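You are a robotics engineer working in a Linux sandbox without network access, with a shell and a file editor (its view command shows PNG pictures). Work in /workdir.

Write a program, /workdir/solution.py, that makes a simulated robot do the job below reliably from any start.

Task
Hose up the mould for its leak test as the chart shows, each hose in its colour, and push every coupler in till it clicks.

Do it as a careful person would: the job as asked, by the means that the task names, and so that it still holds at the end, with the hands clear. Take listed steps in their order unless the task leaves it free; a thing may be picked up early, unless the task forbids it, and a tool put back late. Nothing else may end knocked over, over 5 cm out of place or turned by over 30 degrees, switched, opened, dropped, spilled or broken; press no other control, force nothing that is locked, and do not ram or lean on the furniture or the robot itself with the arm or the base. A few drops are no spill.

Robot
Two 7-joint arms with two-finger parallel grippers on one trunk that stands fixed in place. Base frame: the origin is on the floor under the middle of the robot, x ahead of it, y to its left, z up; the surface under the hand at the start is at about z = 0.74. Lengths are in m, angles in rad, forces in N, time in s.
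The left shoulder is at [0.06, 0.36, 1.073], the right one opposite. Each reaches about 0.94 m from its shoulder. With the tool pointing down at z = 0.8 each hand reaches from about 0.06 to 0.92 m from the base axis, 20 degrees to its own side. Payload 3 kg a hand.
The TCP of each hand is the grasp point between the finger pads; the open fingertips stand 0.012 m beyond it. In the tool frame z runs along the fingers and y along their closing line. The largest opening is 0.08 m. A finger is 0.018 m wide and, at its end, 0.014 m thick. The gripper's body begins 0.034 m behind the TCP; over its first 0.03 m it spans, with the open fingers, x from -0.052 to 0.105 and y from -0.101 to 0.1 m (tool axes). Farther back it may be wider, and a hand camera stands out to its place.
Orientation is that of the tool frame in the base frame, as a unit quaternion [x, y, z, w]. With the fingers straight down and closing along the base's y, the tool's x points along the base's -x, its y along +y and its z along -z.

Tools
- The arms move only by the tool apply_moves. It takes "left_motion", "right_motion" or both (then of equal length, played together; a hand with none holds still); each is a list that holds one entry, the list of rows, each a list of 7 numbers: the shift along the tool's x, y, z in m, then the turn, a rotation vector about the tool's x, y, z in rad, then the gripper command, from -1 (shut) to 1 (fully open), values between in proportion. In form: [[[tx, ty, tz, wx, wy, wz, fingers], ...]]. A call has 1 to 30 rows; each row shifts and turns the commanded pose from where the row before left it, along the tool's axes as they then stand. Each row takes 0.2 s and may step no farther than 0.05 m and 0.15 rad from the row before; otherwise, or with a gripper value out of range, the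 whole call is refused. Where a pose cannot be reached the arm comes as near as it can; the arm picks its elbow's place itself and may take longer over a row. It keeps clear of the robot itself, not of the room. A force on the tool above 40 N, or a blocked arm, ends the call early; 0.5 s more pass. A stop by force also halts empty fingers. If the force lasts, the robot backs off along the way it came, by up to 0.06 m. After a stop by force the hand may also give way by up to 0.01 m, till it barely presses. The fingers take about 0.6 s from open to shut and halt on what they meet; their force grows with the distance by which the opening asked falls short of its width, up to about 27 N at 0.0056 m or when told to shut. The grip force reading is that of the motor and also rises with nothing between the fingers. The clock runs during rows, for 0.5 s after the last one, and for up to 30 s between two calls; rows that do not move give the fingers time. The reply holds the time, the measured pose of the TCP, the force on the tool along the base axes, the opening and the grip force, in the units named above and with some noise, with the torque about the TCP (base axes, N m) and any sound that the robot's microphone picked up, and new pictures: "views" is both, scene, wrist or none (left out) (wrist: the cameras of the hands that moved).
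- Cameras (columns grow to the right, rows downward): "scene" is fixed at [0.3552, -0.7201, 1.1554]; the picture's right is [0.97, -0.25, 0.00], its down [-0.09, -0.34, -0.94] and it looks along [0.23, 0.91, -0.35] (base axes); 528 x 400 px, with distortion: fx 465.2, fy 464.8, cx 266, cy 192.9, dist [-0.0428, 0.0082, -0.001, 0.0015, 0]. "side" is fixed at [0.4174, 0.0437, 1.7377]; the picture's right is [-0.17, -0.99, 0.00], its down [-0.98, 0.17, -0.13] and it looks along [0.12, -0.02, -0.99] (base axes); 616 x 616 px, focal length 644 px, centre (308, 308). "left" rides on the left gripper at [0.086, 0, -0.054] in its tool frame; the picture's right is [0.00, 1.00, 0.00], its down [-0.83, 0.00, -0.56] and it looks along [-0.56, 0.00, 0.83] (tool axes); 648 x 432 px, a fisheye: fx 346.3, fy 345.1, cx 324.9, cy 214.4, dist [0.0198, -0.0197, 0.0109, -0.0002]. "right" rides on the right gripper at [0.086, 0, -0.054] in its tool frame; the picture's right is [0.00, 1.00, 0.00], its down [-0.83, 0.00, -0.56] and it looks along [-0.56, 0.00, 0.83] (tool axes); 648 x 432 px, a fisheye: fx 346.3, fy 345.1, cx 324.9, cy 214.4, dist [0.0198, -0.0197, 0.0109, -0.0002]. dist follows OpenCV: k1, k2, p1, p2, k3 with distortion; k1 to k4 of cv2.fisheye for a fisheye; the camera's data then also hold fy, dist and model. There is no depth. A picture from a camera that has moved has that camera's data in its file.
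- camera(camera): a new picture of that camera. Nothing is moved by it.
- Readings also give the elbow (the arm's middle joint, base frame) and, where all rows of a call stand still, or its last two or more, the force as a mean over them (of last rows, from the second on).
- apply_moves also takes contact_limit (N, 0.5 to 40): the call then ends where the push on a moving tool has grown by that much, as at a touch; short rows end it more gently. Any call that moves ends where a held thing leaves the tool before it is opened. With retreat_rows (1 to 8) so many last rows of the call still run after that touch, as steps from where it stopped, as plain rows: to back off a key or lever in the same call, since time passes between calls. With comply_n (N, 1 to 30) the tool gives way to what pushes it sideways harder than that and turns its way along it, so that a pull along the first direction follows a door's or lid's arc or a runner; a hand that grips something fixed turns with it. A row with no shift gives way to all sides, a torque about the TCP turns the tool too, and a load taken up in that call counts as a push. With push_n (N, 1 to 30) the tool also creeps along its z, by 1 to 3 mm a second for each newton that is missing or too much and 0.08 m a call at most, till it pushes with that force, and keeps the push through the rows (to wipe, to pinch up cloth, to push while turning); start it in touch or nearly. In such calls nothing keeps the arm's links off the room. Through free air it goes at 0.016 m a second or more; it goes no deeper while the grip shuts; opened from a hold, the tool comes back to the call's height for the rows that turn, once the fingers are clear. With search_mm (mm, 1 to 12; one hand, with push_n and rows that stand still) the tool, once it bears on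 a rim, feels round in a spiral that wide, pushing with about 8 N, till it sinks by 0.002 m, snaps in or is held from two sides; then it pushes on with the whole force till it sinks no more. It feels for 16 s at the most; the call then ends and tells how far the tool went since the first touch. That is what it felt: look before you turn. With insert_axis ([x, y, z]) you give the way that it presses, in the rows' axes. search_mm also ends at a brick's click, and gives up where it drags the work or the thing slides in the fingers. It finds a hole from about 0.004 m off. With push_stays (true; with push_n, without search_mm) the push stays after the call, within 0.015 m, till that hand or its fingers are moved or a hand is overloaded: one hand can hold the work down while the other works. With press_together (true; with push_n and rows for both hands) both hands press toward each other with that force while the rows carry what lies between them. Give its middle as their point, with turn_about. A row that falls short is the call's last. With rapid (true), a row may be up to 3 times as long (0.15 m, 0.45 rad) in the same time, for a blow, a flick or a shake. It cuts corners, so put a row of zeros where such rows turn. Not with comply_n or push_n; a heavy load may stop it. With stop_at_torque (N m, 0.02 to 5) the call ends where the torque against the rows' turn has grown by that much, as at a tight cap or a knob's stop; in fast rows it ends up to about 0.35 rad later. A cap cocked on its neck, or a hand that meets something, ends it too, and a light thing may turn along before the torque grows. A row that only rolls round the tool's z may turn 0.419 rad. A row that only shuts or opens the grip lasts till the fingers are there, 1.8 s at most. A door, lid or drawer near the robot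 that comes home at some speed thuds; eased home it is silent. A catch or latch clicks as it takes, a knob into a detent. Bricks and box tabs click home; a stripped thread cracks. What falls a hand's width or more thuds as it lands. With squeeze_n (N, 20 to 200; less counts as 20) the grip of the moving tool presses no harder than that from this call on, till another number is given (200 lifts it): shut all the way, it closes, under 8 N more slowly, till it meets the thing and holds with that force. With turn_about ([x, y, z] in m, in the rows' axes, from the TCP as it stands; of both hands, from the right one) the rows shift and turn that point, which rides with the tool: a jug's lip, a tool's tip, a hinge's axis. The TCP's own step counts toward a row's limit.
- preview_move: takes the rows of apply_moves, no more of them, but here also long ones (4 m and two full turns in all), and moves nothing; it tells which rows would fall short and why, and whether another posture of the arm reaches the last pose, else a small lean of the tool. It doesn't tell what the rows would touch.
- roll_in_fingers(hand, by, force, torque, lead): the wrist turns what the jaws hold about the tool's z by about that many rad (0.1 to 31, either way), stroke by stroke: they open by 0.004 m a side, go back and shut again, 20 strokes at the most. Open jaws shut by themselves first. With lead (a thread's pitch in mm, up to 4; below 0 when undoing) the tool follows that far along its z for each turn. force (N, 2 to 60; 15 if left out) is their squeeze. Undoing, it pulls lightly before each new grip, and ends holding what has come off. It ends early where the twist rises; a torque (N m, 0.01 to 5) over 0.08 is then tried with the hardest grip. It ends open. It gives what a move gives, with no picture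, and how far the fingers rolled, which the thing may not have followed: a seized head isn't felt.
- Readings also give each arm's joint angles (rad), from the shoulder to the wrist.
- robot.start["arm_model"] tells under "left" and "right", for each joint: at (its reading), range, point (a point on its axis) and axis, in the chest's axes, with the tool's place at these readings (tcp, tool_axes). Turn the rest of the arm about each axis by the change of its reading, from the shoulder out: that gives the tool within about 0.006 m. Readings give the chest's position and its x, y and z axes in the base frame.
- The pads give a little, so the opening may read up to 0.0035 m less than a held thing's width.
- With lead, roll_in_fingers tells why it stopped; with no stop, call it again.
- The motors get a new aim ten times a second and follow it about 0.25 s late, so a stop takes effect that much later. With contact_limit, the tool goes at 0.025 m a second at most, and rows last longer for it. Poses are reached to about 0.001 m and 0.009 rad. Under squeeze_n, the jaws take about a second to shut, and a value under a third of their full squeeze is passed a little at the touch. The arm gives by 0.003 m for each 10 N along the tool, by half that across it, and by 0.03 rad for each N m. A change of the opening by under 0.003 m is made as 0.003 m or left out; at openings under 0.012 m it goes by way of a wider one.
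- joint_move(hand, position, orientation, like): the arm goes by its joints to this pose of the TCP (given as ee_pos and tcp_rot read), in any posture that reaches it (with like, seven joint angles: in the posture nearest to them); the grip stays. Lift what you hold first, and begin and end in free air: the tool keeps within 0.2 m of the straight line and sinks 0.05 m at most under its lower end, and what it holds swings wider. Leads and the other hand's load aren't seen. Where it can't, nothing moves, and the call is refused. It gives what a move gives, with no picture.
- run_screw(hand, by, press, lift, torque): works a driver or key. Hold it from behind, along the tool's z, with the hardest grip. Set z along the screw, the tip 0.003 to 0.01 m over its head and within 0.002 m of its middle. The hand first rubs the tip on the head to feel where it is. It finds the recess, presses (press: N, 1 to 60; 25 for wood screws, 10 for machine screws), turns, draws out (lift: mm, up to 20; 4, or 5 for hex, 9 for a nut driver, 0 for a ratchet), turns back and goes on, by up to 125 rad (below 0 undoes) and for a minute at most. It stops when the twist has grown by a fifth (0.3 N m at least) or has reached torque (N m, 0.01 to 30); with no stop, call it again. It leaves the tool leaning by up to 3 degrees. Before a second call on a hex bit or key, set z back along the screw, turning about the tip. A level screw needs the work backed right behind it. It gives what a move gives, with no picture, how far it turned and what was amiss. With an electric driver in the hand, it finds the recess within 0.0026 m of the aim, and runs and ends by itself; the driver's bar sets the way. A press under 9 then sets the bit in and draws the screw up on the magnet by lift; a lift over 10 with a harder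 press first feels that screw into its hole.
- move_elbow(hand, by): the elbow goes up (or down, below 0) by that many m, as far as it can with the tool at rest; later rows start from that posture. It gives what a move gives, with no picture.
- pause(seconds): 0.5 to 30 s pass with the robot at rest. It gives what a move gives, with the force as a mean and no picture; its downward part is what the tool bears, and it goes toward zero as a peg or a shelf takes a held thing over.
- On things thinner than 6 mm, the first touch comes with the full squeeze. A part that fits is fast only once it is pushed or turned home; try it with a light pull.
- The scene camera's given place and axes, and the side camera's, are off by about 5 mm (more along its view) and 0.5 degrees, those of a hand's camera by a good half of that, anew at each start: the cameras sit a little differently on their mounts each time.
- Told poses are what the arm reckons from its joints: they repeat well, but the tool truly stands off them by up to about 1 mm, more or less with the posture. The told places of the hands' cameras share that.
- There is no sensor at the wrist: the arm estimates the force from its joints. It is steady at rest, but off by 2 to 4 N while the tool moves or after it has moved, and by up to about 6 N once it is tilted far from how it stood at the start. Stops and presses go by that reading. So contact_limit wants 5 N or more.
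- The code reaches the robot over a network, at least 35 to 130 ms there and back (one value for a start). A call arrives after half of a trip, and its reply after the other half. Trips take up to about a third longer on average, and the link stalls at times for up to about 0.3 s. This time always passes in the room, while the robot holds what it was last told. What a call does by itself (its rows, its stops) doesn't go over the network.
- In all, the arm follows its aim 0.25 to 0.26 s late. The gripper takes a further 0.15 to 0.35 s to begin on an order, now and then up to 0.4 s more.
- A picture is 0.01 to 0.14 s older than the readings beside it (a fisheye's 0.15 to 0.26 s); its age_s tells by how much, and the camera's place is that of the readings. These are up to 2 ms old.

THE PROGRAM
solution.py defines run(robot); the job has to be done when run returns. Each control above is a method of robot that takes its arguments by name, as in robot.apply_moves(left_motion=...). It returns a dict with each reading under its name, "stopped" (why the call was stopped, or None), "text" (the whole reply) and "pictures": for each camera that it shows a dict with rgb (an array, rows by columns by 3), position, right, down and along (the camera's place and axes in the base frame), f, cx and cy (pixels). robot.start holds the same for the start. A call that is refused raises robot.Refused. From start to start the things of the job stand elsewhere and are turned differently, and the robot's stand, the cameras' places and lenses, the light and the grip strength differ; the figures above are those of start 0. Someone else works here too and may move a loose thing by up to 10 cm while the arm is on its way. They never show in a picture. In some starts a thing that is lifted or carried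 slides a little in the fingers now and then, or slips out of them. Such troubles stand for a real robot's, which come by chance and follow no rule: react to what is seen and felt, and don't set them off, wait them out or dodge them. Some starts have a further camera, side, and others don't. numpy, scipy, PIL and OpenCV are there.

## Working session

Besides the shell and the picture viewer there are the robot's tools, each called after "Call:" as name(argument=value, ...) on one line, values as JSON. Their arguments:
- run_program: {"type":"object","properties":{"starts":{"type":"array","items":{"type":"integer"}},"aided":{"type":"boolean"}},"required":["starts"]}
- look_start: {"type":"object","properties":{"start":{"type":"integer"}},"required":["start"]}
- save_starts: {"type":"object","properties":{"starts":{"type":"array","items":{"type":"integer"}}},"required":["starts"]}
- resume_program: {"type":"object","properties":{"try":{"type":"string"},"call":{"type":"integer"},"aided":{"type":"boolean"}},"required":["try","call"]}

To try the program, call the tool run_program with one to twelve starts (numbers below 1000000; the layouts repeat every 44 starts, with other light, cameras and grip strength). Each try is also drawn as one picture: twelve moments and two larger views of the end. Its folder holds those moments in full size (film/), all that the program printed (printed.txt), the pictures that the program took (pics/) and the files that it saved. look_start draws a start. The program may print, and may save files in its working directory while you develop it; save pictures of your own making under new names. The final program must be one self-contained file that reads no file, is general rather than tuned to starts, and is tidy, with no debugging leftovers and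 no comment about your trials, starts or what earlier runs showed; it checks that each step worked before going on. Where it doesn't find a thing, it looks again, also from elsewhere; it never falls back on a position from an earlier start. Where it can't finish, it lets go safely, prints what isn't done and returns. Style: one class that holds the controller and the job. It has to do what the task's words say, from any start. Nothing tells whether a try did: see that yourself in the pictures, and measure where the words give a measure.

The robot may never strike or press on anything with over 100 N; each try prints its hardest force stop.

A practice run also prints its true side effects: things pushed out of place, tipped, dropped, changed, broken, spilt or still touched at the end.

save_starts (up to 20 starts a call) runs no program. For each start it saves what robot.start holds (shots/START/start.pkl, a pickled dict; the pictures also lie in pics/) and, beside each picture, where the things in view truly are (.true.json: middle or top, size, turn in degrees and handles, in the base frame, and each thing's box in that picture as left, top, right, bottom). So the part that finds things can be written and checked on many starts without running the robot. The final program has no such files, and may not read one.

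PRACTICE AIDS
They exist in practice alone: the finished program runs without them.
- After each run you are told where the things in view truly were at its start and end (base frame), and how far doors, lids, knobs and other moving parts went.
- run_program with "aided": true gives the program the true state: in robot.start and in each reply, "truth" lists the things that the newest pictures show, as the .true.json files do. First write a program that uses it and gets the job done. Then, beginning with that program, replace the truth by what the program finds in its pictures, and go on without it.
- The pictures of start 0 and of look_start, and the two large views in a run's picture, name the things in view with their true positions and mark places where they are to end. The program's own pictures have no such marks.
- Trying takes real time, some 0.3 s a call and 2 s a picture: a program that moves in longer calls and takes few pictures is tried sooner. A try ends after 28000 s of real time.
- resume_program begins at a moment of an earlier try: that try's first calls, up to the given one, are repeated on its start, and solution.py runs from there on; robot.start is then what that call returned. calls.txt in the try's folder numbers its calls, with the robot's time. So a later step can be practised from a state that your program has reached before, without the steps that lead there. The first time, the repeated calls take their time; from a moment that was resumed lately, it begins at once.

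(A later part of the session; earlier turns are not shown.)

Call:
run_program(starts=[2202,2206,2209,2210,2213,2215,2220,2223,2226,2228])

```text
start 2202: the program ran to its end; ended at 769 s after 321 calls; force stops 0; side effects: none; picture: runs/029_start2202/film.png
truly, at the start (base frame, m): blue hose middle [0.601, -0.068, 0.748]; blue coupler middle [0.711, -0.055, 0.748], turned -92.0 degrees; blue coupler middle [0.71, -0.078, 0.748], turned -85.0 degrees; blue hose middle [0.564, -0.011, 0.746]; blue coupler middle [0.637, 0.071, 0.748], turned -51.0 degrees; blue coupler middle [0.65, 0.055, 0.748], turned -43.0 degrees; red hose middle [0.691, 0.195, 0.744]; red coupler middle [0.783, 0.257, 0.748], turned -67.0 degrees; red coupler middle [0.8, 0.218, 0.748], turned -67.0 degrees; red hose middle [0.601, -0.179, 0.744]; red coupler middle [0.699, -0.128, 0.748], turned -73.0 degrees; red coupler middle [0.711, -0.169, 0.748], turned -73.0 degrees; black hose middle [0.554, -0.287, 0.744]; black coupler middle [0.64, -0.236, 0.748], turned -72.0 degrees; black coupler middle [0.653, -0.276, 0.748], turned -72.0 degrees; locating ring middle [0.575, 0.33, 0.745], turned -90.0 degrees
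truly, at the end (base frame, m): blue hose middle [0.671, -0.113, 0.77]; blue coupler middle [0.778, -0.06, 0.782], turned -90.0 degrees; blue coupler middle [0.778, -0.165, 0.782], turned -90.0 degrees; blue hose middle [0.674, 0.09, 0.767]; blue coupler middle [0.778, 0.16, 0.782], turned -89.0 degrees; blue coupler middle [0.778, 0.02, 0.782], turned -91.0 degrees; red hose middle [0.671, 0.035, 0.769]; red coupler middle [0.778, 0.09, 0.782], turned -90.0 degrees; red coupler middle [0.778, -0.02, 0.782], turned -90.0 degrees; red hose middle [0.679, -0.193, 0.77]; red coupler middle [0.778, -0.1, 0.782], turned -89.0 degrees; red coupler middle [0.778, -0.285, 0.782], turned -91.0 degrees; black hose middle [0.682, -0.224, 0.767]; black coupler middle [0.778, -0.205, 0.782], turned -90.0 degrees; black coupler middle [0.778, -0.245, 0.782], turned -90.0 degrees; sprue bush middle [0.648, 0.495, 0.759], turned -90.0 degrees

start 2206: the program ran to its end; ended at 866 s after 339 calls; force stops 0; side effects: none; picture: runs/029_start2206/film.png
truly, at the start (base frame, m): blue hose middle [0.526, 0.076, 0.744]; blue coupler middle [0.62, 0.135, 0.748], turned -69.0 degrees; blue coupler middle [0.636, 0.096, 0.748], turned -69.0 degrees; blue hose middle [0.466, 0.21, 0.744]; blue coupler middle [0.572, 0.243, 0.748], turned -83.0 degrees; blue coupler middle [0.577, 0.202, 0.748], turned -83.0 degrees; red hose middle [0.491, 0.285, 0.744]; red coupler middle [0.585, 0.343, 0.748], turned -69.0 degrees; red coupler middle [0.6, 0.304, 0.748], turned -69.0 degrees; red hose middle [0.506, -0.032, 0.744]; red coupler middle [0.611, 0.008, 0.748], turned -79.0 degrees; red coupler middle [0.616, -0.032, 0.748], turned -78.0 degrees; black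 hose middle [0.608, -0.054, 0.755]; black coupler middle [0.667, -0.132, 0.749], turned -155.0 degrees; black coupler middle [0.646, -0.144, 0.748], turned -146.0 degrees; guide bush middle [0.62, 0.48, 0.753], turned -90.0 degrees
truly, at the end (base frame, m): blue hose middle [0.571, 0.037, 0.77]; blue coupler middle [0.678, 0.09, 0.782], turned -90.0 degrees; blue coupler middle [0.678, -0.015, 0.782], turned -90.0 degrees; blue hose middle [0.574, 0.241, 0.767]; blue coupler middle [0.678, 0.31, 0.782], turned -90.0 degrees; blue coupler middle [0.678, 0.17, 0.782], turned -90.0 degrees; red hose middle [0.571, 0.185, 0.769]; red coupler middle [0.678, 0.24, 0.781], turned -90.0 degrees; red coupler middle [0.678, 0.13, 0.782], turned -90.0 degrees; red hose middle [0.578, -0.043, 0.77]; red coupler middle [0.678, 0.05, 0.782], turned -89.0 degrees; red coupler middle [0.678, -0.134, 0.782], turned -91.0 degrees; black hose middle [0.582, -0.073, 0.767]; black coupler middle [0.678, -0.055, 0.782], turned -90.0 degrees; black coupler middle [0.678, -0.095, 0.782], turned -90.0 degrees; guide bush middle [0.62, 0.48, 0.753], turned -90.0 degrees

start 2209: the program ran to its end; ended at 768 s after 312 calls; force stops 0; side effects: none; picture: runs/029_start2209/film.png
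truly, at the start (base frame, m): blue hose middle [0.607, 0.029, 0.744]; blue coupler middle [0.714, 0.061, 0.748], turned -84.0 degrees; blue coupler middle [0.718, 0.02, 0.748], turned -84.0 degrees; blue hose middle [0.623, 0.163, 0.744]; blue coupler middle [0.735, 0.159, 0.748], turned -103.0 degrees; blue coupler middle [0.725, 0.118, 0.748], turned -103.0 degrees; red hose middle [0.638, 0.318, 0.744]; red coupler middle [0.749, 0.314, 0.748], turned -103.0 degrees; red coupler middle [0.739, 0.273, 0.748], turned -103.0 degrees; red hose middle [0.642, -0.131, 0.754]; red coupler middle [0.733, -0.072, 0.748], turned 131.0 degrees; red coupler middle [0.741, -0.095, 0.749], turned 102.0 degrees; black hose middle [0.561, -0.117, 0.748]; black coupler middle [0.655, -0.145, 0.749], turned -118.0 degrees; black coupler middle [0.646, -0.167, 0.748], turned -109.0 degrees; locating ring middle [0.575, 0.43, 0.745], turned -90.0 degrees
truly, at the end (base frame, m): blue hose middle [0.671, -0.014, 0.772]; blue coupler middle [0.778, 0.04, 0.782], turned -90.0 degrees; blue coupler middle [0.778, -0.065, 0.782], turned -90.0 degrees; blue hose middle [0.674, 0.191, 0.768]; blue coupler middle [0.778, 0.26, 0.782], turned -90.0 degrees; blue coupler middle [0.778, 0.121, 0.782], turned -90.0 degrees; red hose middle [0.671, 0.136, 0.77]; red coupler middle [0.778, 0.19, 0.782], turned -90.0 degrees; red coupler middle [0.778, 0.08, 0.782], turned -90.0 degrees; red hose middle [0.679, -0.092, 0.775]; red coupler middle [0.778, -0.184, 0.782], turned 89.0 degrees; red coupler middle [0.778, 0.0, 0.782], turned 91.0 degrees; black hose middle [0.682, -0.124, 0.769]; black coupler middle [0.778, -0.105, 0.782], turned -90.0 degrees; black coupler middle [0.778,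 -0.145, 0.782], turned -90.0 degrees; guide bush middle [0.72, 0.43, 0.753], turned -90.0 degrees

start 2210: the program ran to its end; ended at 742 s after 297 calls; force stops 0; side effects: none; picture: runs/029_start2210/film.png
truly, at the start (base frame, m): blue hose middle [0.535, 0.016, 0.747]; blue coupler middle [0.637, 0.065, 0.748], turned -75.0 degrees; blue coupler middle [0.645, 0.021, 0.749], turned -76.0 degrees; blue hose middle [0.556, 0.144, 0.744]; blue coupler middle [0.666, 0.166, 0.748], turned -89.0 degrees; blue coupler middle [0.666, 0.124, 0.748], turned -89.0 degrees; red hose middle [0.578, 0.267, 0.744]; red coupler middle [0.689, 0.275, 0.748], turned -97.0 degrees; red coupler middle [0.684, 0.233, 0.748], turned -97.0 degrees; red hose middle [0.549, 0.017, 0.748]; red coupler middle [0.654, -0.024, 0.748], turned -122.0 degrees; red coupler middle [0.626, -0.062, 0.748], turned -124.0 degrees; black hose middle [0.591, -0.198, 0.744]; black coupler middle [0.689, -0.182, 0.748], turned -93.0 degrees; black coupler middle [0.687, -0.224, 0.748], turned -93.0 degrees; locating ring middle [0.525, 0.43, 0.745], turned -90.0 degrees
truly, at the end (base frame, m): blue hose middle [0.621, -0.014, 0.772]; blue coupler middle [0.728, 0.04, 0.782], turned -90.0 degrees; blue coupler middle [0.728, -0.065, 0.782], turned -90.0 degrees; blue hose middle [0.624, 0.191, 0.768]; blue coupler middle [0.728, 0.26, 0.782], turned -89.0 degrees; blue coupler middle [0.728, 0.121, 0.782], turned -91.0 degrees; red hose middle [0.621, 0.135, 0.77]; red coupler middle [0.728, 0.19, 0.782], turned -90.0 degrees; red coupler middle [0.728, 0.08, 0.782], turned -90.0 degrees; red hose middle [0.628, -0.093, 0.772]; red coupler middle [0.728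, 0.0, 0.782], turned -89.0 degrees; red coupler middle [0.728, -0.184, 0.782], turned -91.0 degrees; black hose middle [0.632, -0.123, 0.769]; black coupler middle [0.728, -0.105, 0.782], turned -90.0 degrees; black coupler middle [0.728, -0.145, 0.782], turned -90.0 degrees; guide bush middle [0.67, 0.43, 0.753], turned -90.0 degrees

start 2213: the program ran to its end; ended at 722 s after 299 calls; force stops 0; side effects: none; picture: runs/029_start2213/film.png
truly, at the start (base frame, m): blue hose middle [0.63, 0.126, 0.748]; blue coupler middle [0.73, 0.083, 0.749], turned -123.0 degrees; blue coupler middle [0.721, 0.06, 0.748], turned -117.0 degrees; blue hose middle [0.608, 0.151, 0.754]; blue coupler middle [0.683, 0.226, 0.749], turned 143.0 degrees; blue coupler middle [0.7, 0.209, 0.748], turned 115.0 degrees; red hose middle [0.639, 0.401, 0.744]; red coupler middle [0.744, 0.364, 0.748], turned -121.0 degrees; red coupler middle [0.722, 0.327, 0.748], turned -121.0 degrees; red hose middle [0.634, -0.009, 0.744]; red coupler middle [0.741, 0.018, 0.748], turned -87.0 degrees; red coupler middle [0.744, -0.024, 0.748], turned -87.0 degrees; black hose middle [0.638, -0.126, 0.744]; black coupler middle [0.721, -0.07, 0.748], turned -69.0 degrees; black coupler middle [0.737, -0.11, 0.748], turned -68.0 degrees; locating ring middle [0.575, 0.48, 0.745], turned -90.0 degrees
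truly, at the end (base frame, m): blue hose middle [0.671, 0.037, 0.77]; blue coupler middle [0.778, 0.09, 0.782], turned -90.0 degrees; blue coupler middle [0.778, -0.015, 0.782], turned -90.0 degrees; blue hose middle [0.674, 0.24, 0.773]; blue coupler middle [0.778, 0.17, 0.782], turned 90.0 degrees; blue coupler middle [0.778, 0.31, 0.782], turned 91.0 degrees; red hose middle [0.671, 0.185, 0.771]; red coupler middle [0.778, 0.24, 0.782], turned -90.0 degrees; red coupler middle [0.778, 0.13, 0.782], turned -90.0 degrees; red hose middle [0.679, -0.043, 0.77]; red coupler middle [0.778, 0.05, 0.782], turned -89.0 degrees; red coupler middle [0.778, -0.134, 0.782], turned -91.0 degrees; black hose middle [0.682, -0.074, 0.767]; black coupler middle [0.778, -0.055, 0.782], turned -90.0 degrees; black coupler middle [0.778, -0.095, 0.782], turned -89.0 degrees; guide bush middle [0.72, 0.48, 0.753], turned -90.0 degrees

start 2215: the program ran to its end; ended at 796 s after 323 calls; force stops 0; side effects: none; picture: runs/029_start2215/film.png
truly, at the start (base frame, m): blue hose middle [0.576, -0.005, 0.744]; blue coupler middle [0.687, 0.002, 0.748], turned -97.0 degrees; blue coupler middle [0.682, -0.039, 0.748], turned -97.0 degrees; blue hose middle [0.566, 0.05, 0.749]; blue coupler middle [0.672, 0.067, 0.748], turned 105.0 degrees; blue coupler middle [0.671, 0.037, 0.749], turned 75.0 degrees; red hose middle [0.613, 0.163, 0.744]; red coupler middle [0.714, 0.213, 0.748], turned -73.0 degrees; red coupler middle [0.721, 0.175, 0.748], turned -71.0 degrees; red hose middle [0.619, -0.098, 0.744]; red coupler middle [0.73, -0.097, 0.748], turned -100.0 degrees; red coupler middle [0.722, -0.139, 0.748], turned -100.0 degrees; black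 hose middle [0.621, -0.234, 0.744]; black coupler middle [0.719, -0.214, 0.748], turned -90.0 degrees; black coupler middle [0.719, -0.256, 0.748], turned -90.0 degrees; locating ring middle [0.575, 0.38, 0.745], turned -90.0 degrees
truly, at the end (base frame, m): blue hose middle [0.674, 0.14, 0.773]; blue coupler middle [0.778, 0.07, 0.782], turned 90.0 degrees; blue coupler middle [0.778, 0.21, 0.782], turned 91.0 degrees; blue hose middle [0.671, -0.062, 0.777]; blue coupler middle [0.778, -0.115, 0.782], turned 90.0 degrees; blue coupler middle [0.778, -0.01, 0.782], turned 90.0 degrees; red hose middle [0.671, 0.085, 0.772]; red coupler middle [0.778, 0.14, 0.782], turned -90.0 degrees; red coupler middle [0.778, 0.03, 0.782], turned -90.0 degrees; red hose middle [0.678, -0.143, 0.772]; red coupler middle [0.778, -0.05, 0.782], turned -89.0 degrees; red coupler middle [0.778, -0.235, 0.782], turned -91.0 degrees; black hose middle [0.682, -0.174, 0.769]; black coupler middle [0.778, -0.155, 0.782], turned -90.0 degrees; black coupler middle [0.778, -0.195, 0.782], turned -90.0 degrees; guide bush middle [0.72, 0.44, 0.753], turned -90.0 degrees

start 2220: the program ran to its end; ended at 776 s after 318 calls; force stops 0; side effects: none; picture: runs/029_start2220/film.png
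truly, at the start (base frame, m): blue hose middle [0.607, 0.1, 0.747]; blue coupler middle [0.714, 0.076, 0.748], turned -112.0 degrees; blue coupler middle [0.705, 0.052, 0.748], turned -106.0 degrees; blue hose middle [0.653, 0.1, 0.751]; blue coupler middle [0.747, 0.155, 0.748], turned 127.0 degrees; blue coupler middle [0.755, 0.129, 0.75], turned 98.0 degrees; red hose middle [0.575, 0.312, 0.744]; red coupler middle [0.686, 0.313, 0.748], turned -101.0 degrees; red coupler middle [0.678, 0.272, 0.748], turned -101.0 degrees; red hose middle [0.571, -0.052, 0.744]; red coupler middle [0.674, -0.009, 0.748], turned -78.0 degrees; red coupler middle [0.682, -0.051, 0.748], turned -78.0 degrees; black hose middle [0.577, -0.194, 0.744]; black coupler middle [0.654, -0.13, 0.748], turned -62.0 degrees; black coupler middle [0.673, -0.168, 0.748], turned -62.0 degrees; locating ring middle [0.575, 0.43, 0.745], turned -90.0 degrees
truly, at the end (base frame, m): blue hose middle [0.671, -0.013, 0.77]; blue coupler middle [0.778, 0.04, 0.782], turned -90.0 degrees; blue coupler middle [0.778, -0.065, 0.782], turned -90.0 degrees; blue hose middle [0.673, 0.19, 0.773]; blue coupler middle [0.778, 0.121, 0.782], turned 90.0 degrees; blue coupler middle [0.778, 0.26, 0.782], turned 91.0 degrees; red hose middle [0.671, 0.136, 0.772]; red coupler middle [0.778, 0.19, 0.782], turned -90.0 degrees; red coupler middle [0.778, 0.08, 0.782], turned -90.0 degrees; red hose middle [0.679, -0.093, 0.77]; red coupler middle [0.778, 0.0, 0.782], turned -89.0 degrees; red coupler middle [0.778, -0.184, 0.782], turned -91.0 degrees; black hose middle [0.682, -0.123, 0.767]; black coupler middle [0.778, -0.105, 0.782], turned -90.0 degrees; black coupler middle [0.778, -0.145, 0.782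], turned -90.0 degrees; guide bush middle [0.72, 0.43, 0.753], turned -90.0 degrees

start 2223: the program ran to its end; ended at 868 s after 357 calls; force stops 0; side effects: none; picture: runs/029_start2223/film.png
truly, at the start (base frame, m): blue hose middle [0.541, 0.112, 0.744]; blue coupler middle [0.649, 0.142, 0.748], turned -85.0 degrees; blue coupler middle [0.652, 0.1, 0.748], turned -85.0 degrees; blue hose middle [0.565, 0.233, 0.744]; blue coupler middle [0.677, 0.229, 0.748], turned -107.0 degrees; blue coupler middle [0.665, 0.189, 0.748], turned -107.0 degrees; red hose middle [0.478, 0.339, 0.744]; red coupler middle [0.584, 0.305, 0.748], turned -119.0 degrees; red coupler middle [0.564, 0.268, 0.748], turned -119.0 degrees; red hose middle [0.551, -0.01, 0.753]; red coupler middle [0.651, 0.018, 0.75], turned 115.0 degrees; red coupler middle [0.659, -0.02, 0.749], turned 77.0 degrees; black hose middle [0.634, -0.02, 0.756]; black coupler middle [0.656, -0.116, 0.75], turned -179.0 degrees; black coupler middle [0.634, -0.117, 0.748], turned -168.0 degrees; locating ring middle [0.525, 0.48, 0.745], turned -90.0 degrees
truly, at the end (base frame, m): blue hose middle [0.621, 0.036, 0.773]; blue coupler middle [0.728, 0.09, 0.782], turned -90.0 degrees; blue coupler middle [0.728, -0.015, 0.782], turned -90.0 degrees; blue hose middle [0.624, 0.236, 0.767]; blue coupler middle [0.728, 0.31, 0.782], turned -89.0 degrees; blue coupler middle [0.728, 0.17, 0.782], turned -91.0 degrees; red hose middle [0.621, 0.185, 0.769]; red coupler middle [0.728, 0.24, 0.782], turned -90.0 degrees; red coupler middle [0.728, 0.13, 0.782], turned -90.0 degrees; red hose middle [0.629, -0.042, 0.775]; red coupler middle [0.728, -0.135, 0.782],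 turned 89.0 degrees; red coupler middle [0.728, 0.05, 0.782], turned 91.0 degrees; black hose middle [0.632, -0.074, 0.769]; black coupler middle [0.728, -0.055, 0.782], turned -90.0 degrees; black coupler middle [0.728, -0.095, 0.782], turned -90.0 degrees; guide bush middle [0.67, 0.48, 0.753], turned -90.0 degrees

start 2226: the program ran to its end; ended at 879 s after 345 calls; force stops 0; side effects: none; picture: runs/029_start2226/film.png
truly, at the start (base frame, m): blue hose middle [0.473, -0.052, 0.744]; blue coupler middle [0.574, -0.006, 0.748], turned -76.0 degrees; blue coupler middle [0.584, -0.047, 0.748], turned -76.0 degrees; blue hose middle [0.452, 0.092, 0.748]; blue coupler middle [0.564, 0.096, 0.749], turned -100.0 degrees; blue coupler middle [0.554, 0.041, 0.749], turned -106.0 degrees; red hose middle [0.494, 0.106, 0.749]; red coupler middle [0.581, 0.172, 0.748], turned -64.0 degrees; red coupler middle [0.594, 0.152, 0.748], turned -54.0 degrees; red hose middle [0.408, -0.162, 0.744]; red coupler middle [0.518, -0.143, 0.748], turned -91.0 degrees; red coupler middle [0.517, -0.185, 0.748], turned -91.0 degrees; black hose middle [0.42, -0.242, 0.744]; black coupler middle [0.519, -0.238, 0.748], turned -99.0 degrees; black coupler middle [0.513, -0.279, 0.748], turned -99.0 degrees; guide bush middle [0.57, 0.33, 0.753], turned -90.0 degrees
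truly, at the end (base frame, m): blue hose middle [0.521, -0.114, 0.77]; blue coupler middle [0.628, -0.06, 0.782], turned -90.0 degrees; blue coupler middle [0.628, -0.165, 0.782], turned -90.0 degrees; blue hose middle [0.524, 0.09, 0.772]; blue coupler middle [0.628, 0.02, 0.782], turned 90.0 degrees; blue coupler middle [0.628, 0.16, 0.782], turned 91.0 degrees; red hose middle [0.521, 0.035, 0.771]; red coupler middle [0.628, 0.09, 0.782], turned -90.0 degrees; red coupler middle [0.628, -0.02, 0.782], turned -90.0 degrees; red hose middle [0.529, -0.193, 0.771]; red coupler middle [0.628, -0.1, 0.782], turned -89.0 degrees; red coupler middle [0.628, -0.284, 0.782], turned -91.0 degrees; black hose middle [0.532, -0.224, 0.768]; black coupler middle [0.628, -0.205, 0.782], turned -90.0 degrees; black coupler middle [0.628, -0.245, 0.782], turned -90.0 degrees; mould leaflet middle [0.793, 0.525, 0.873], turned -90.0 degrees

start 2228: the program ran to its end; ended at 832 s after 342 calls; force stops 0; side effects: none; picture: runs/029_start2228/film.png
truly, at the start (base frame, m): blue hose middle [0.618, 0.094, 0.751]; blue coupler middle [0.711, 0.141, 0.75], turned 124.0 degrees; blue coupler middle [0.726, 0.11, 0.748], turned 93.0 degrees; blue hose middle [0.579, 0.238, 0.744]; blue coupler middle [0.69, 0.242, 0.748], turned -98.0 degrees; blue coupler middle [0.684, 0.201, 0.748], turned -98.0 degrees; red hose middle [0.607, 0.335, 0.744]; red coupler middle [0.708, 0.383, 0.748], turned -75.0 degrees; red coupler middle [0.718, 0.342, 0.748], turned -75.0 degrees; red hose middle [0.568, 0.071, 0.748]; red coupler middle [0.666, 0.024, 0.749], turned -127.0 degrees; red coupler middle [0.651, -0.001, 0.748], turned -120.0 degrees;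 black hose middle [0.598, -0.126, 0.744]; black coupler middle [0.685, -0.076, 0.748], turned -72.0 degrees; black coupler middle [0.698, -0.116, 0.748], turned -72.0 degrees; locating ring middle [0.575, 0.48, 0.745], turned -90.0 degrees
truly, at the end (base frame, m): blue hose middle [0.671, 0.038, 0.776]; blue coupler middle [0.778, -0.015, 0.782], turned 90.0 degrees; blue coupler middle [0.778, 0.09, 0.782], turned 90.0 degrees; blue hose middle [0.674, 0.24, 0.766]; blue coupler middle [0.778, 0.31, 0.782], turned -89.0 degrees; blue coupler middle [0.778, 0.17, 0.782], turned -90.0 degrees; red hose middle [0.671, 0.185, 0.769]; red coupler middle [0.778, 0.24, 0.782], turned -90.0 degrees; red coupler middle [0.778, 0.13, 0.782], turned -90.0 degrees; red hose middle [0.678, -0.043, 0.771]; red coupler middle [0.778, 0.05, 0.782], turned -89.0 degrees; red coupler middle [0.778, -0.135, 0.782], turned -91.0 degrees; black hose middle [0.682, -0.074, 0.768]; black coupler middle [0.778, -0.055, 0.782], turned -90.0 degrees; black coupler middle [0.778, -0.095, 0.782], turned -90.0 degrees; guide bush middle [0.72, 0.48, 0.753], turned -90.0 degrees
```

```bash
cd /workdir && python3 dev/sum.py '029_*' | tr -d "'j"
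```

```text
2202:  l1rh l2bh l3r D E F OUT2 l8bh C IN2 A IN1 OUT1 B  => t=769 cycles 15 []
2206:  l1r l2b l3rh l4rh l5k D E F OUT2 C IN2 A IN1 OUT1 B  => t=866 cycles 16 []
2209:  l1b l2rh D E F OUT2 C IN2 A IN1 l11r OUT1*stop*!s OUT1 B  => t=768 cycles 15 []
2210:  l1r l2b l3rh D E F OUT2 C IN2 A IN1 OUT1 B  => t=742 cycles 14 []
2213:  l1bh l2bh l3r D E F OUT2 C IN2 A IN1 OUT1 B  => t=722 cycles 14 []
2215:  l1r l2bh l3bh l4r D E F OUT2 C IN2 A IN1 OUT1 B  => t=796 cycles 15 []
2220:  l1r l2bh l3r D E F OUT2 l8bh C IN2 A IN1 OUT1 B  => t=776 cycles 15 []
2223:  l1r l2rh d3kh l4k D*stop*!s D E l8rh F OUT2 C IN2 A IN1 OUT1 B  => t=868 cycles 17 []
2226:  l1rh l2b l3r D E F OUT2 C IN2 l10bh l11bh A IN1 OUT1 B  => t=878 cycles 16 []
2228:  l1r l2bh l3b l4rh l5bh D E F OUT2 C IN2 A IN1 OUT1 B  => t=832 cycles 16 []
```

Call:
run_program(starts=[2229,2230,2233,2236,2239,2241,2242,2243])

```text
start 2229: the program ran to its end; ended at 1085 s after 434 calls; force stops 0; side effects: none; picture: runs/030_start2229/film.png
truly, at the start (base frame, m): blue hose middle [0.498, 0.069, 0.751]; blue coupler middle [0.594, 0.025, 0.749], turned 72.0 degrees; blue coupler middle [0.57, -0.011, 0.748], turned 36.0 degrees; blue hose middle [0.424, 0.095, 0.748]; blue coupler middle [0.534, 0.115, 0.748], turned -90.0 degrees; blue coupler middle [0.532, 0.08, 0.749], turned -86.0 degrees; red hose middle [0.452, 0.18, 0.744]; red coupler middle [0.535, 0.253, 0.748], turned -60.0 degrees; red coupler middle [0.556, 0.217, 0.748], turned -60.0 degrees; red hose middle [0.461, -0.09, 0.744]; red coupler middle [0.571, -0.074, 0.748], turned -93.0 degrees; red coupler middle [0.569, -0.116, 0.748], turned -92.0 degrees; black hose middle [0.451, -0.232, 0.744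]; black coupler middle [0.535, -0.179, 0.748], turned -70.0 degrees; black coupler middle [0.55, -0.218, 0.748], turned -69.0 degrees; guide bush middle [0.57, 0.38, 0.753], turned -90.0 degrees
truly, at the end (base frame, m): blue hose middle [0.521, -0.062, 0.777]; blue coupler middle [0.628, -0.115, 0.782], turned 90.0 degrees; blue coupler middle [0.628, -0.01, 0.782], turned 90.0 degrees; blue hose middle [0.524, 0.14, 0.767]; blue coupler middle [0.628, 0.21, 0.782], turned -90.0 degrees; blue coupler middle [0.628, 0.07, 0.782], turned -90.0 degrees; red hose middle [0.521, 0.085, 0.77]; red coupler middle [0.628, 0.14, 0.782], turned -90.0 degrees; red coupler middle [0.628, 0.03, 0.782], turned -90.0 degrees; red hose middle [0.528, -0.143, 0.772]; red coupler middle [0.628, -0.051, 0.782], turned -89.0 degrees; red coupler middle [0.628, -0.234, 0.782], turned -91.0 degrees; black hose middle [0.531, -0.173, 0.769]; black coupler middle [0.628, -0.155, 0.782], turned -90.0 degrees; black coupler middle [0.628, -0.195, 0.782], turned -90.0 degrees; knurled nut middle [0.638, 0.44, 0.748], turned 90.0 degrees

start 2230: the program ran to its end; ended at 680 s after 284 calls; force stops 0; side effects: none; picture: runs/030_start2230/film.png
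truly, at the start (base frame, m): blue hose middle [0.467, 0.093, 0.744]; blue coupler middle [0.578, 0.089, 0.748], turned -103.0 degrees; blue coupler middle [0.569, 0.048, 0.748], turned -103.0 degrees; blue hose middle [0.517, 0.212, 0.75]; blue coupler middle [0.624, 0.176, 0.748], turned -121.0 degrees; blue coupler middle [0.592, 0.127, 0.748], turned -128.0 degrees; red hose middle [0.509, 0.241, 0.746]; red coupler middle [0.589, 0.32, 0.748], turned -56.0 degrees; red coupler middle [0.612, 0.279, 0.749], turned -59.0 degrees; red hose middle [0.519, 0.003, 0.744]; red coupler middle [0.625, -0.03, 0.748], turned -118.0 degrees; red coupler middle [0.605, -0.067, 0.748], turned -118.0 degrees; black hose middle [0.5, -0.165, 0.744]; black coupler middle [0.599, -0.177, 0.748], turned -109.0 degrees; black coupler middle [0.585, -0.217, 0.748], turned -109.0 degrees; return spring middle [0.555, 0.435, 0.75], turned -90.0 degrees
truly, at the end (base frame, m): blue hose middle [0.571, -0.013, 0.771]; blue coupler middle [0.678, 0.04, 0.782], turned -90.0 degrees; blue coupler middle [0.678, -0.065, 0.782], turned -90.0 degrees; blue hose middle [0.574, 0.19, 0.767]; blue coupler middle [0.678, 0.26, 0.782], turned -89.0 degrees; blue coupler middle [0.678, 0.12, 0.782], turned -90.0 degrees; red hose middle [0.571, 0.134, 0.77]; red coupler middle [0.678, 0.19, 0.782], turned -90.0 degrees; red coupler middle [0.678, 0.08, 0.782], turned -90.0 degrees; red hose middle [0.579, -0.093, 0.771]; red coupler middle [0.678, 0.0, 0.782], turned -89.0 degrees; red coupler middle [0.678, -0.184, 0.782], turned -91.0 degrees; black hose middle [0.582, -0.124, 0.768]; black coupler middle [0.678, -0.105, 0.782], turned -90.0 degrees; black coupler middle [0.678, -0.145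, 0.782], turned -90.0 degrees; guide bush middle [0.62, 0.43, 0.753], turned -90.0 degrees

start 2233: the program ran to its end; ended at 1101 s after 418 calls; force stops 0; side effects: none; picture: runs/030_start2233/film.png
truly, at the start (base frame, m): blue hose middle [0.492, -0.175, 0.754]; blue coupler middle [0.598, -0.156, 0.749], turned 108.0 degrees; blue coupler middle [0.598, -0.179, 0.749], turned 80.0 degrees; blue hose middle [0.493, -0.05, 0.744]; blue coupler middle [0.564, 0.043, 0.748], turned -50.0 degrees; blue coupler middle [0.606, -0.026, 0.748], turned -65.0 degrees; red hose middle [0.492, 0.108, 0.744]; red coupler middle [0.603, 0.111, 0.748], turned -99.0 degrees; red coupler middle [0.597, 0.069, 0.748], turned -99.0 degrees; red hose middle [0.477, -0.198, 0.744]; red coupler middle [0.587, -0.214, 0.748], turned -109.0 degrees; red coupler middle [0.573, -0.254, 0.748], turned -109.0 degrees; black hose middle [0.511, -0.312, 0.744]; black coupler middle [0.61, -0.322, 0.748], turned -108.0 degrees; black coupler middle [0.597, -0.362, 0.748], turned -108.0 degrees; guide bush middle [0.62, 0.28, 0.753], turned -90.0 degrees
truly, at the end (base frame, m): blue hose middle [0.571, -0.162, 0.776]; blue coupler middle [0.678, -0.215, 0.782], turned 90.0 degrees; blue coupler middle [0.678, -0.11, 0.782], turned 90.0 degrees; blue hose middle [0.574, 0.04, 0.767]; blue coupler middle [0.678, 0.11, 0.782], turned -89.0 degrees; blue coupler middle [0.678, -0.03, 0.782], turned -90.0 degrees; red hose middle [0.571, -0.015, 0.771]; red coupler middle [0.678, 0.04, 0.782], turned -90.0 degrees; red coupler middle [0.678, -0.07, 0.782], turned -90.0 degrees; red hose middle [0.579, -0.243, 0.77]; red coupler middle [0.678, -0.15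, 0.782], turned -89.0 degrees; red coupler middle [0.678, -0.335, 0.782], turned -91.0 degrees; black hose middle [0.583, -0.274, 0.764]; black coupler middle [0.678, -0.255, 0.782], turned -90.0 degrees; black coupler middle [0.678, -0.295, 0.782], turned -90.0 degrees; mould leaflet middle [0.844, 0.475, 0.873], turned -90.0 degrees

start 2236: the program ran to its end; ended at 783 s after 321 calls; force stops 0; side effects: none; picture: runs/030_start2236/film.png
truly, at the start (base frame, m): blue hose middle [0.565, -0.2, 0.754]; blue coupler middle [0.657, -0.143, 0.749], turned 130.0 degrees; blue coupler middle [0.665, -0.165, 0.748], turned 101.0 degrees; blue hose middle [0.552, -0.073, 0.744]; blue coupler middle [0.634, 0.003, 0.748], turned -57.0 degrees; blue coupler middle [0.654, -0.03, 0.748], turned -56.0 degrees; red hose middle [0.567, 0.131, 0.744]; red coupler middle [0.674, 0.16, 0.748], turned -85.0 degrees; red coupler middle [0.677, 0.119, 0.748], turned -85.0 degrees; red hose middle [0.567, -0.209, 0.744]; red coupler middle [0.675, -0.185, 0.748], turned -88.0 degrees; red coupler middle [0.677, -0.227, 0.748], turned -88.0 degrees; black hose middle [0.51, -0.27, 0.744]; black coupler middle [0.61, -0.272, 0.748], turned -103.0 degrees; black coupler middle [0.6, -0.313, 0.748], turned -103.0 degrees; locating ring middle [0.525, 0.28, 0.745], turned -90.0 degrees
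truly, at the end (base frame, m): blue hose middle [0.621, -0.162, 0.776]; blue coupler middle [0.728, -0.215, 0.782], turned 90.0 degrees; blue coupler middle [0.728, -0.11, 0.782], turned 90.0 degrees; blue hose middle [0.624, 0.041, 0.767]; blue coupler middle [0.728, 0.11, 0.782], turned -90.0 degrees; blue coupler middle [0.728, -0.029, 0.782], turned -91.0 degrees; red hose middle [0.621, -0.015, 0.77]; red coupler middle [0.728, 0.04, 0.781], turned -90.0 degrees; red coupler middle [0.728, -0.07, 0.782], turned -90.0 degrees; red hose middle [0.628, -0.243, 0.772]; red coupler middle [0.728, -0.15, 0.782], turned -89.0 degrees; red coupler middle [0.728, -0.334, 0.782], turned -91.0 degrees; black hose middle [0.632, -0.273, 0.769]; black coupler middle [0.728, -0.255, 0.782], turned -90.0 degrees; black coupler middle [0.728, -0.295, 0.782], turned -90.0 degrees; sprue bush middle [0.598, 0.445, 0.759], turned -90.0 degrees

start 2239: the program ran to its end; ended at 857 s after 352 calls; force stops 0; side effects: none; picture: runs/030_start2239/film.png
truly, at the start (base frame, m): blue hose middle [0.645, -0.031, 0.747]; blue coupler middle [0.754, -0.047, 0.749], turned -109.0 degrees; blue coupler middle [0.746, -0.078, 0.748], turned -104.0 degrees; blue hose middle [0.623, 0.02, 0.747]; blue coupler middle [0.729, 0.054, 0.748], turned -82.0 degrees; blue coupler middle [0.734, 0.015, 0.748], turned -82.0 degrees; red hose middle [0.613, 0.119, 0.744]; red coupler middle [0.707, 0.179, 0.748], turned -68.0 degrees; red coupler middle [0.723, 0.14, 0.748], turned -68.0 degrees; red hose middle [0.622, -0.217, 0.749]; red coupler middle [0.708, -0.145, 0.748], turned -60.0 degrees; red coupler middle [0.726, -0.182, 0.748], turned -59.0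 degrees; black hose middle [0.576, -0.278, 0.746]; black coupler middle [0.674, -0.258, 0.749], turned -91.0 degrees; black coupler middle [0.674, -0.303, 0.748], turned -92.0 degrees; locating ring middle [0.575, 0.33, 0.745], turned -90.0 degrees
truly, at the end (base frame, m): blue hose middle [0.67, -0.113, 0.771]; blue coupler middle [0.777, -0.06, 0.782], turned -90.0 degrees; blue coupler middle [0.778, -0.165, 0.782], turned -90.0 degrees; blue hose middle [0.674, 0.09, 0.767]; blue coupler middle [0.778, 0.16, 0.782], turned -89.0 degrees; blue coupler middle [0.778, 0.02, 0.782], turned -90.0 degrees; red hose middle [0.671, 0.035, 0.769]; red coupler middle [0.778, 0.09, 0.782], turned -90.0 degrees; red coupler middle [0.778, -0.02, 0.782], turned -90.0 degrees; red hose middle [0.678, -0.192, 0.771]; red coupler middle [0.778, -0.1, 0.782], turned -89.0 degrees; red coupler middle [0.778, -0.284, 0.782], turned -91.0 degrees; black hose middle [0.682, -0.223, 0.768]; black coupler middle [0.778, -0.205, 0.782], turned -90.0 degrees; black coupler middle [0.778, -0.245, 0.782], turned -90.0 degrees; sprue bush middle [0.648, 0.495, 0.759], turned -90.0 degrees

start 2241: the program ran to its end; ended at 964 s after 383 calls; force stops 0; side effects: none; picture: runs/030_start2241/film.png
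truly, at the start (base frame, m): blue hose middle [0.434, 0.061, 0.749]; blue coupler middle [0.537, 0.019, 0.748], turned -124.0 degrees; blue coupler middle [0.509, -0.023, 0.748], turned -127.0 degrees; blue hose middle [0.401, 0.085, 0.745]; blue coupler middle [0.505, 0.121, 0.748], turned -82.0 degrees; blue coupler middle [0.51, 0.09, 0.749], turned -77.0 degrees; red hose middle [0.471, 0.207, 0.744]; red coupler middle [0.577, 0.239, 0.748], turned -84.0 degrees; red coupler middle [0.581, 0.198, 0.748], turned -84.0 degrees; red hose middle [0.476, -0.045, 0.744]; red coupler middle [0.584, -0.071, 0.748], turned -113.0 degrees; red coupler middle [0.567, -0.109, 0.748], turned -115.0 degrees; black hose middle [0.5, -0.287, 0.744]; black coupler middle [0.584, -0.233, 0.748], turned -70.0 degrees; black coupler middle [0.599, -0.272, 0.748], turned -69.0 degrees; hose chart middle [0.812, 0.084, 0.883], turned -90.0 degrees
truly, at the end (base frame, m): blue hose middle [0.521, -0.064, 0.77]; blue coupler middle [0.628, -0.01, 0.782], turned -89.0 degrees; blue coupler middle [0.628, -0.115, 0.782], turned -90.0 degrees; blue hose middle [0.523, 0.14, 0.768]; blue coupler middle [0.628, 0.21, 0.782], turned -89.0 degrees; blue coupler middle [0.628, 0.07, 0.782], turned -90.0 degrees; red hose middle [0.522, 0.08, 0.791]; red coupler middle [0.628, 0.14, 0.782], turned -90.0 degrees; red coupler middle [0.628, 0.03, 0.782], turned -90.0 degrees; red hose middle [0.528, -0.143, 0.771]; red coupler middle [0.628, -0.05, 0.782], turned -89.0 degrees; red coupler middle [0.628, -0.234, 0.782], turned -92.0 degrees; black hose middle [0.532, -0.174, 0.768]; black coupler middle [0.628, -0.155, 0.782], turned -90.0 degrees; black coupler middle [0.628, -0.195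, 0.782], turned -90.0 degrees; knurled nut middle [0.638, 0.44, 0.748], turned 90.0 degrees

start 2242: the program ran to its end; ended at 1775 s after 676 calls; force stops 0; side effects: none; picture: runs/030_start2242/film.png
truly, at the start (base frame, m): blue hose middle [0.575, -0.157, 0.744]; blue coupler middle [0.666, -0.093, 0.748], turned -65.0 degrees; blue coupler middle [0.684, -0.131, 0.748], turned -65.0 degrees; blue hose middle [0.51, -0.028, 0.744]; blue coupler middle [0.607, 0.028, 0.748], turned -71.0 degrees; blue coupler middle [0.621, -0.012, 0.748], turned -71.0 degrees; red hose middle [0.548, 0.095, 0.744]; red coupler middle [0.656, 0.123, 0.748], turned -86.0 degrees; red coupler middle [0.658, 0.081, 0.748], turned -86.0 degrees; red hose middle [0.563, -0.261, 0.744]; red coupler middle [0.667, -0.221, 0.748], turned -81.0 degrees; red coupler middle [0.676, -0.271, 0.748], turned -84.0 degrees; black hose middle [0.503, -0.232, 0.75]; black coupler middle [0.563, -0.312, 0.749], turned -156.0 degrees; black coupler middle [0.528, -0.329, 0.749], turned -154.0 degrees; locating ring middle [0.525, 0.28, 0.745], turned -90.0 degrees
truly, at the end (base frame, m): blue hose middle [0.621, -0.163, 0.769]; blue coupler middle [0.728, -0.11, 0.782], turned -90.0 degrees; blue coupler middle [0.728, -0.215, 0.782], turned -90.0 degrees; blue hose middle [0.624, 0.041, 0.769]; blue coupler middle [0.728, 0.11, 0.782], turned -90.0 degrees; blue coupler middle [0.728, -0.03, 0.782], turned -90.0 degrees; red hose middle [0.542, 0.175, 0.744]; red coupler middle [0.653, 0.205, 0.748], turned -85.0 degrees; red coupler middle [0.65, 0.15, 0.748], turned -90.0 degrees; red hose middle [0.544, -0.162, 0.746]; red coupler middle [0.653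, -0.136, 0.748], turned -88.0 degrees; red coupler middle [0.652, -0.19, 0.748], turned -92.0 degrees; black hose middle [0.548, -0.177, 0.744]; black coupler middle [0.646, -0.153, 0.748], turned -90.0 degrees; black coupler middle [0.645, -0.208, 0.748], turned -94.0 degrees; sprue bush middle [0.598, 0.445, 0.759], turned -90.0 degrees
Not done: the black hose from D to E.
Not done: the red hose from F to OUT 2.
Not done: the red hose from OUT 1 to B.

start 2243: the program ran to its end; ended at 882 s after 358 calls; force stops 0; side effects: none; picture: runs/030_start2243/film.png
truly, at the start (base frame, m): blue hose middle [0.416, 0.098, 0.744]; blue coupler middle [0.527, 0.087, 0.748], turned -108.0 degrees; blue coupler middle [0.516, 0.047, 0.748], turned -106.0 degrees; blue hose middle [0.436, 0.196, 0.744]; blue coupler middle [0.547, 0.202, 0.748], turned -98.0 degrees; blue coupler middle [0.541, 0.16, 0.748], turned -98.0 degrees; red hose middle [0.436, 0.282, 0.744]; red coupler middle [0.547, 0.287, 0.748], turned -98.0 degrees; red coupler middle [0.541, 0.245, 0.748], turned -98.0 degrees; red hose middle [0.482, 0.051, 0.746]; red coupler middle [0.591, 0.028, 0.748], turned -114.0 degrees; red coupler middle [0.572, -0.014, 0.748], turned -115.0 degrees; black hose middle [0.406, -0.164, 0.744]; black coupler middle [0.503, -0.14, 0.748], turned -88.0 degrees; black coupler middle [0.504, -0.182, 0.748], turned -88.0 degrees; hose chart middle [0.829, 0.021, 0.883], turned -90.0 degrees
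truly, at the end (base frame, m): blue hose middle [0.521, -0.013, 0.771]; blue coupler middle [0.628, 0.04, 0.782], turned -90.0 degrees; blue coupler middle [0.628, -0.065, 0.782], turned -90.0 degrees; blue hose middle [0.524, 0.191, 0.768]; blue coupler middle [0.628, 0.26, 0.782], turned -90.0 degrees; blue coupler middle [0.628, 0.12, 0.782], turned -90.0 degrees; red hose middle [0.521, 0.135, 0.771]; red coupler middle [0.628, 0.19, 0.782], turned -90.0 degrees; red coupler middle [0.628, 0.08, 0.782], turned -90.0 degrees; red hose middle [0.529, -0.092, 0.77]; red coupler middle [0.628, 0.0, 0.782], turned -89.0 degrees; red coupler middle [0.628, -0.184, 0.782], turned -91.0 degrees; black hose middle [0.532, -0.124, 0.767]; black coupler middle [0.628, -0.105, 0.782], turned -90.0 degrees; black coupler middle [0.628, -0.145, 0.782], turned -90.0 degrees; knurled nut middle [0.638, 0.425, 0.748], turned 90.0 degrees
```

```bash
cd /workdir && python3 dev/sum.py '030_*' | tr -d "'j"; grep -E '^(ACT|SURVEY)' runs/030_start2242/log.txt | sed -e 's/ p-\?[0-9]* s0\.[0-9]*//g; s/m0.00//g; s/ tilt.*slant-\?[0-9]*//; s/call [0-9]* t=[0-9]*//' | cut -c1-260 | head -34
```

```text
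2229:  l1r l2bh l3bh l4b l5r l6b l7bh D E F*stop**thud*!s l11r F OUT2 C IN2 A IN1 OUT1 B  => t=1085 cycles 20 []
2230:  l1r l2b D E F OUT2 C IN2 A IN1 OUT1 B  => t=680 cycles 13 []
2233:  l1r l2b l3bh l4r D E F OUT2 C!p!p!p!i C*stop*!s C!p!p!p!i C IN2 A IN1 OUT1 B  => t=1101 cycles 18 []
2236:  l1r l2b l3bh l4r D E F OUT2 C IN2 A IN1 OUT1 B  => t=782 cycles 15 []
2239:  l1r l2b l3bh*stop**thud*!s l4r l5kh D E F OUT2 C IN2 A IN1 OUT1 B  => t=857 cycles 16 []
2241:  l1r l2b l3b l4k D E F*stop*!s F OUT2 C IN2 A IN1 OUT1 B!p!p!p!i B  => t=964 cycles 17 []
2242:  l1r l2b l3b l4k l5r d6kh!t. d8kh!t. d10kh!t.. d13kh!t.. d16kh!t........ C IN2 l27k!t d28kh!t........ A IN1............  => t=1775 cycles 51 [D, F, OUT 1]
2243:  l1r l2bh l3r l4bh D E F OUT2*stop* OUT2 C IN2 A*stop*!s A IN1 OUT1 B  => t=882 cycles 17 []
SURVEY 1  10 bla(-212,-230,8 y-64)~bla(-177,-212,8 y-66) | red(-63,-172,8 y6)~red(-72,-121,8 y9) | blu(-55,-31,8 y24)~blu(-73,8,8 y24) | blu(-119,88,8 y19)~blu(-132,128,8 y19) | red(-81,181,8 y4)~red(-84,223,8 y4)
ACT 1 lay_out cost 0.00 l red(-81,181,8 y4) b9 at[-89.6 180.2  16.5] yaw4 0.25
SURVEY 2  10 bla(-212,-230,8 y-64)~bla(-177,-213,8 y-66) | red(-63,-172,8 y6)~red(-72,-121,8 y9) | blu(-56,-31,8 y24)~blu(-73,7,8 y25) | blu(-119,88,8 y19)~blu(-132,128,8 y19) | red(-89,250,8 y-0)~red(-87,305,8 y5)
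ACT 2 lay_out cost 0.00 l blu(-132,128,8 y19) b9 at[-140.7  124.7   16.5] yaw19 0.175
SURVEY 3  10 bla(-212,-230,8 y-64)~bla(-177,-212,8 y-66) | red(-63,-172,8 y6)~red(-72,-121,8 y9) | blu(-54,-31,8 y24)~blu(-72,8,8 y24) | blu(-87,115,8 y-6)~blu(-89,175,8 y1) | red(-89,250,8 y0)~red(-86,305,8 y5)
ACT 3 lay_out cost 1.06 r blu(-54,-31,8 y24) b9 at[-62.6 -34.4  16.5] yaw24 0.005
SURVEY 4  10 bla(-211,-229,8 y-63)~bla(-177,-213,8 y-65) | red(-63,-172,8 y6)~red(-72,-121,8 y9) | blu(-90,5,8 y-0)~blu(-89,63,8 y6) | blu(-88,115,8 y-6)~blu(-90,175,8 y0) | red(-89,250,8 y-0)~red(-87,305,8 y5)
ACT 4 lay_out cost 0.04 r bla(-211,-229,8 y-63) b9 at[-215.3 -221.5   16.5] yaw-63 -0.10249151513112312
SURVEY 5  10 red(-65,-172,8 y3)~red(-71,-122,8 y6) | bla(-93,-103,8 y2)~bla(-96,-51,8 y6) | blu(-91,5,8 y-0)~blu(-89,63,8 y6) | blu(-88,115,8 y-6)~blu(-90,175,8 y1) | red(-89,250,8 y-0)~red(-86,305,8 y5)
ACT 5 lay_out cost 0.00 r red(-65,-172,8 y3) b9 at[ -74.1 -172.5   16.5] yaw3 -0.095
SURVEY 6  10 bla(-94,-109,8 y-3)~bla(-96,-51,8 y6) | red(-89,-91,9 y1)~red(-88,-35,8 y6) | blu(-91,5,8 y-1)~blu(-89,63,8 y6) | blu(-88,115,8 y-6)~blu(-90,175,8 y1) | red(-89,249,8 y-0)~red(-87,305,8 y5)
ACT 6 drag cost 2.69 r bla(-96,-51,8 y6) b131 at[-224.8  -67.1   15.5] yaw-8 [ -9.8 -79.4   0. ]
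SURVEY 7  10 bla(-94,-108,8 y-3)~bla(-95,-52,8 y3) | red(-89,-90,10 y0)~red(-88,-35,8 y5) | blu(-91,5,8 y-0)~blu(-89,63,8 y6) | blu(-88,115,8 y-6)~blu(-90,175,8 y1) | red(-89,250,8 y-0)~red(-87,305,8 y5)
SURVEY 8  10 bla(-94,-109,8 y-3)~bla(-95,-52,8 y3) | red(-88,-91,8 y1)~red(-88,-35,9 y4) | blu(-91,5,8 y-1)~blu(-88,63,8 y6) | blu(-88,115,8 y-6)~blu(-90,175,8 y1) | red(-89,249,8 y-0)~red(-87,305,8 y5)
ACT 8 drag cost 3.09 r bla(-95,-52,8 y3) b131 at[-226.   -63.2   15.5] yaw-6 [-10.4 -79.3   0. ]
SURVEY 9  10 bla(-94,-109,8 y-3)~bla(-95,-52,8 y3) | red(-88,-91,9 y0)~red(-88,-35,8 y5) | blu(-90,5,8 y-1)~blu(-88,63,8 y6) | blu(-87,115,8 y-6)~blu(-89,175,8 y1) | red(-89,250,8 y-0)~red(-87,305,8 y5)
SURVEY 10  10 bla(-95,-109,8 y-2)~bla(-95,-52,8 y4) | red(-88,-91,8 y1)~red(-88,-35,9 y5) | blu(-91,5,8 y-1)~blu(-89,62,8 y5) | blu(-88,114,8 y-6)~blu(-90,175,8 y1) | red(-89,249,8 y0)~red(-87,305,8 y5)
ACT 10 drag cost 3.09 r bla(-95,-52,8 y4) b131 at[-226.4  -63.2   15.5] yaw-7 [-10.2 -79.3   0. ]
SURVEY 11  10 bla(-94,-109,8 y-3)~bla(-95,-52,8 y3) | red(-88,-91,9 y-0)~red(-89,-35,8 y5) | blu(-91,5,8 y-1)~blu(-89,63,8 y6) | blu(-88,115,8 y-6)~blu(-90,175,8 y1) | red(-89,250,8 y-0)~red(-86,305,8 y5)
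SURVEY 12  10 bla(-94,-109,8 y-2)~bla(-95,-52,8 y3) | red(-88,-91,8 y1)~red(-89,-35,9 y5) | blu(-91,5,8 y-0)~blu(-88,63,8 y5) | blu(-88,115,8 y-6)~blu(-90,175,8 y1) | red(-89,249,8 y0)~red(-87,305,8 y5)
SURVEY 13  10 bla(-94,-109,8 y-3)~bla(-95,-52,8 y2) | red(-88,-90,8 y0)~red(-89,-35,8 y5) | blu(-90,5,8 y0)~blu(-88,63,8 y6) | blu(-87,115,8 y-6)~blu(-90,175,9 y1) | red(-89,250,9 y-0)~red(-87,305,8 y5)
ACT 13 drag cost 3.10 r bla(-95,-52,8 y2) b131 at[-225.2  -63.8   15.5] yaw-6 [-10.5 -79.3   0. ]
SURVEY 14  10 bla(-94,-108,8 y-3)~bla(-95,-52,8 y3) | red(-88,-91,8 y0)~red(-89,-35,8 y5) | blu(-91,5,8 y-0)~blu(-89,63,8 y6) | blu(-88,115,8 y-6)~blu(-90,175,8 y1) | red(-89,250,8 y-0)~red(-86,305,8 y5)
SURVEY 15  10 bla(-94,-109,8 y-3)~bla(-96,-52,8 y3) | red(-88,-91,8 y1)~red(-89,-35,9 y5) | blu(-91,5,8 y-1)~blu(-88,63,8 y5) | blu(-88,115,8 y-7)~blu(-90,175,8 y1) | red(-89,249,8 y0)~red(-87,305,8 y5)
SURVEY 16  10 bla(-95,-109,8 y-3)~bla(-96,-52,8 y3) | red(-88,-91,8 y1)~red(-89,-35,8 y5) | blu(-91,5,8 y-0)~blu(-89,63,8 y6) | blu(-88,115,8 y-6)~blu(-90,175,8 y1) | red(-89,250,8 y-0)~red(-87,305,8 y4)
ACT 16 drag cost 3.12 r bla(-96,-52,8 y3) b131 at[-229.   -63.2   15.5] yaw-16 [-10.1 -79.4   0. ]
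SURVEY 17  10 bla(-94,-108,8 y-3)~bla(-95,-52,8 y3) | red(-88,-90,9 y-0)~red(-88,-35,8 y5) | blu(-91,5,8 y-0)~blu(-89,63,8 y6) | blu(-88,115,8 y-6)~blu(-90,175,8 y1) | red(-89,249,8 y-0)~red(-87,305,8 y4)
SURVEY 18  10 bla(-94,-109,8 y-3)~bla(-95,-52,8 y4) | red(-88,-91,8 y1)~red(-89,-35,9 y5) | blu(-91,5,8 y-1)~blu(-88,63,8 y6) | blu(-88,115,8 y-6)~blu(-89,175,8 y1) | red(-89,249,8 y-0)~red(-86,305,8 y5)
SURVEY 19  10 bla(-94,-109,8 y-3)~bla(-95,-52,8 y3) | red(-88,-91,8 y1)~red(-89,-35,8 y5) | blu(-91,5,8 y0)~blu(-89,63,8 y6) | blu(-88,115,8 y-6)~blu(-90,175,8 y1) | red(-89,250,8 y-0)~red(-87,305,8 y4)
SURVEY 20  10 bla(-94,-108,8 y-2)~bla(-95,-52,8 y3) | red(-88,-91,9 y1)~red(-88,-36,8 y6) | blu(-91,5,8 y-0)~blu(-88,63,8 y5) | blu(-87,115,8 y-7)~blu(-89,175,8 y1) | red(-89,250,8 y-0)~red(-86,305,8 y5)
SURVEY 21  10 bla(-94,-108,8 y-3)~bla(-95,-52,8 y3) | red(-88,-90,9 y-0)~red(-88,-35,8 y5) | blu(-91,5,8 y-0)~blu(-88,63,8 y6) | blu(-88,115,8 y-6)~blu(-90,175,8 y1) | red(-89,250,8 y-0)~red(-87,305,8 y5)
SURVEY 22  10 bla(-94,-109,8 y-2)~bla(-95,-52,8 y3) | red(-88,-91,9 y1)~red(-89,-35,9 y5) | blu(-91,5,8 y-0)~blu(-89,63,8 y6) | blu(-88,115,8 y-6)~blu(-90,175,8 y1) | red(-89,250,8 y0)~red(-86,305,8 y5)
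SURVEY 23  10 bla(-94,-108,8 y-4)~bla(-95,-52,8 y3) | red(-88,-91,8 y1)~red(-89,-35,8 y5) | blu(-90,5,8 y-0)~blu(-88,63,8 y6) | blu(-88,115,8 y-6)~blu(-89,175,8 y1) | red(-89,250,8 y-0)~red(-87,305,8 y5)
SURVEY 24  10 bla(-94,-109,8 y-3)~bla(-95,-52,8 y3) | red(-88,-91,9 y0)~red(-88,-35,9 y5) | blu(-91,5,8 y0)~blu(-89,63,8 y6) | blu(-88,115,8 y-6)~blu(-90,175,8 y1) | red(-89,249,8 y0)~red(-87,305,8 y5)
```

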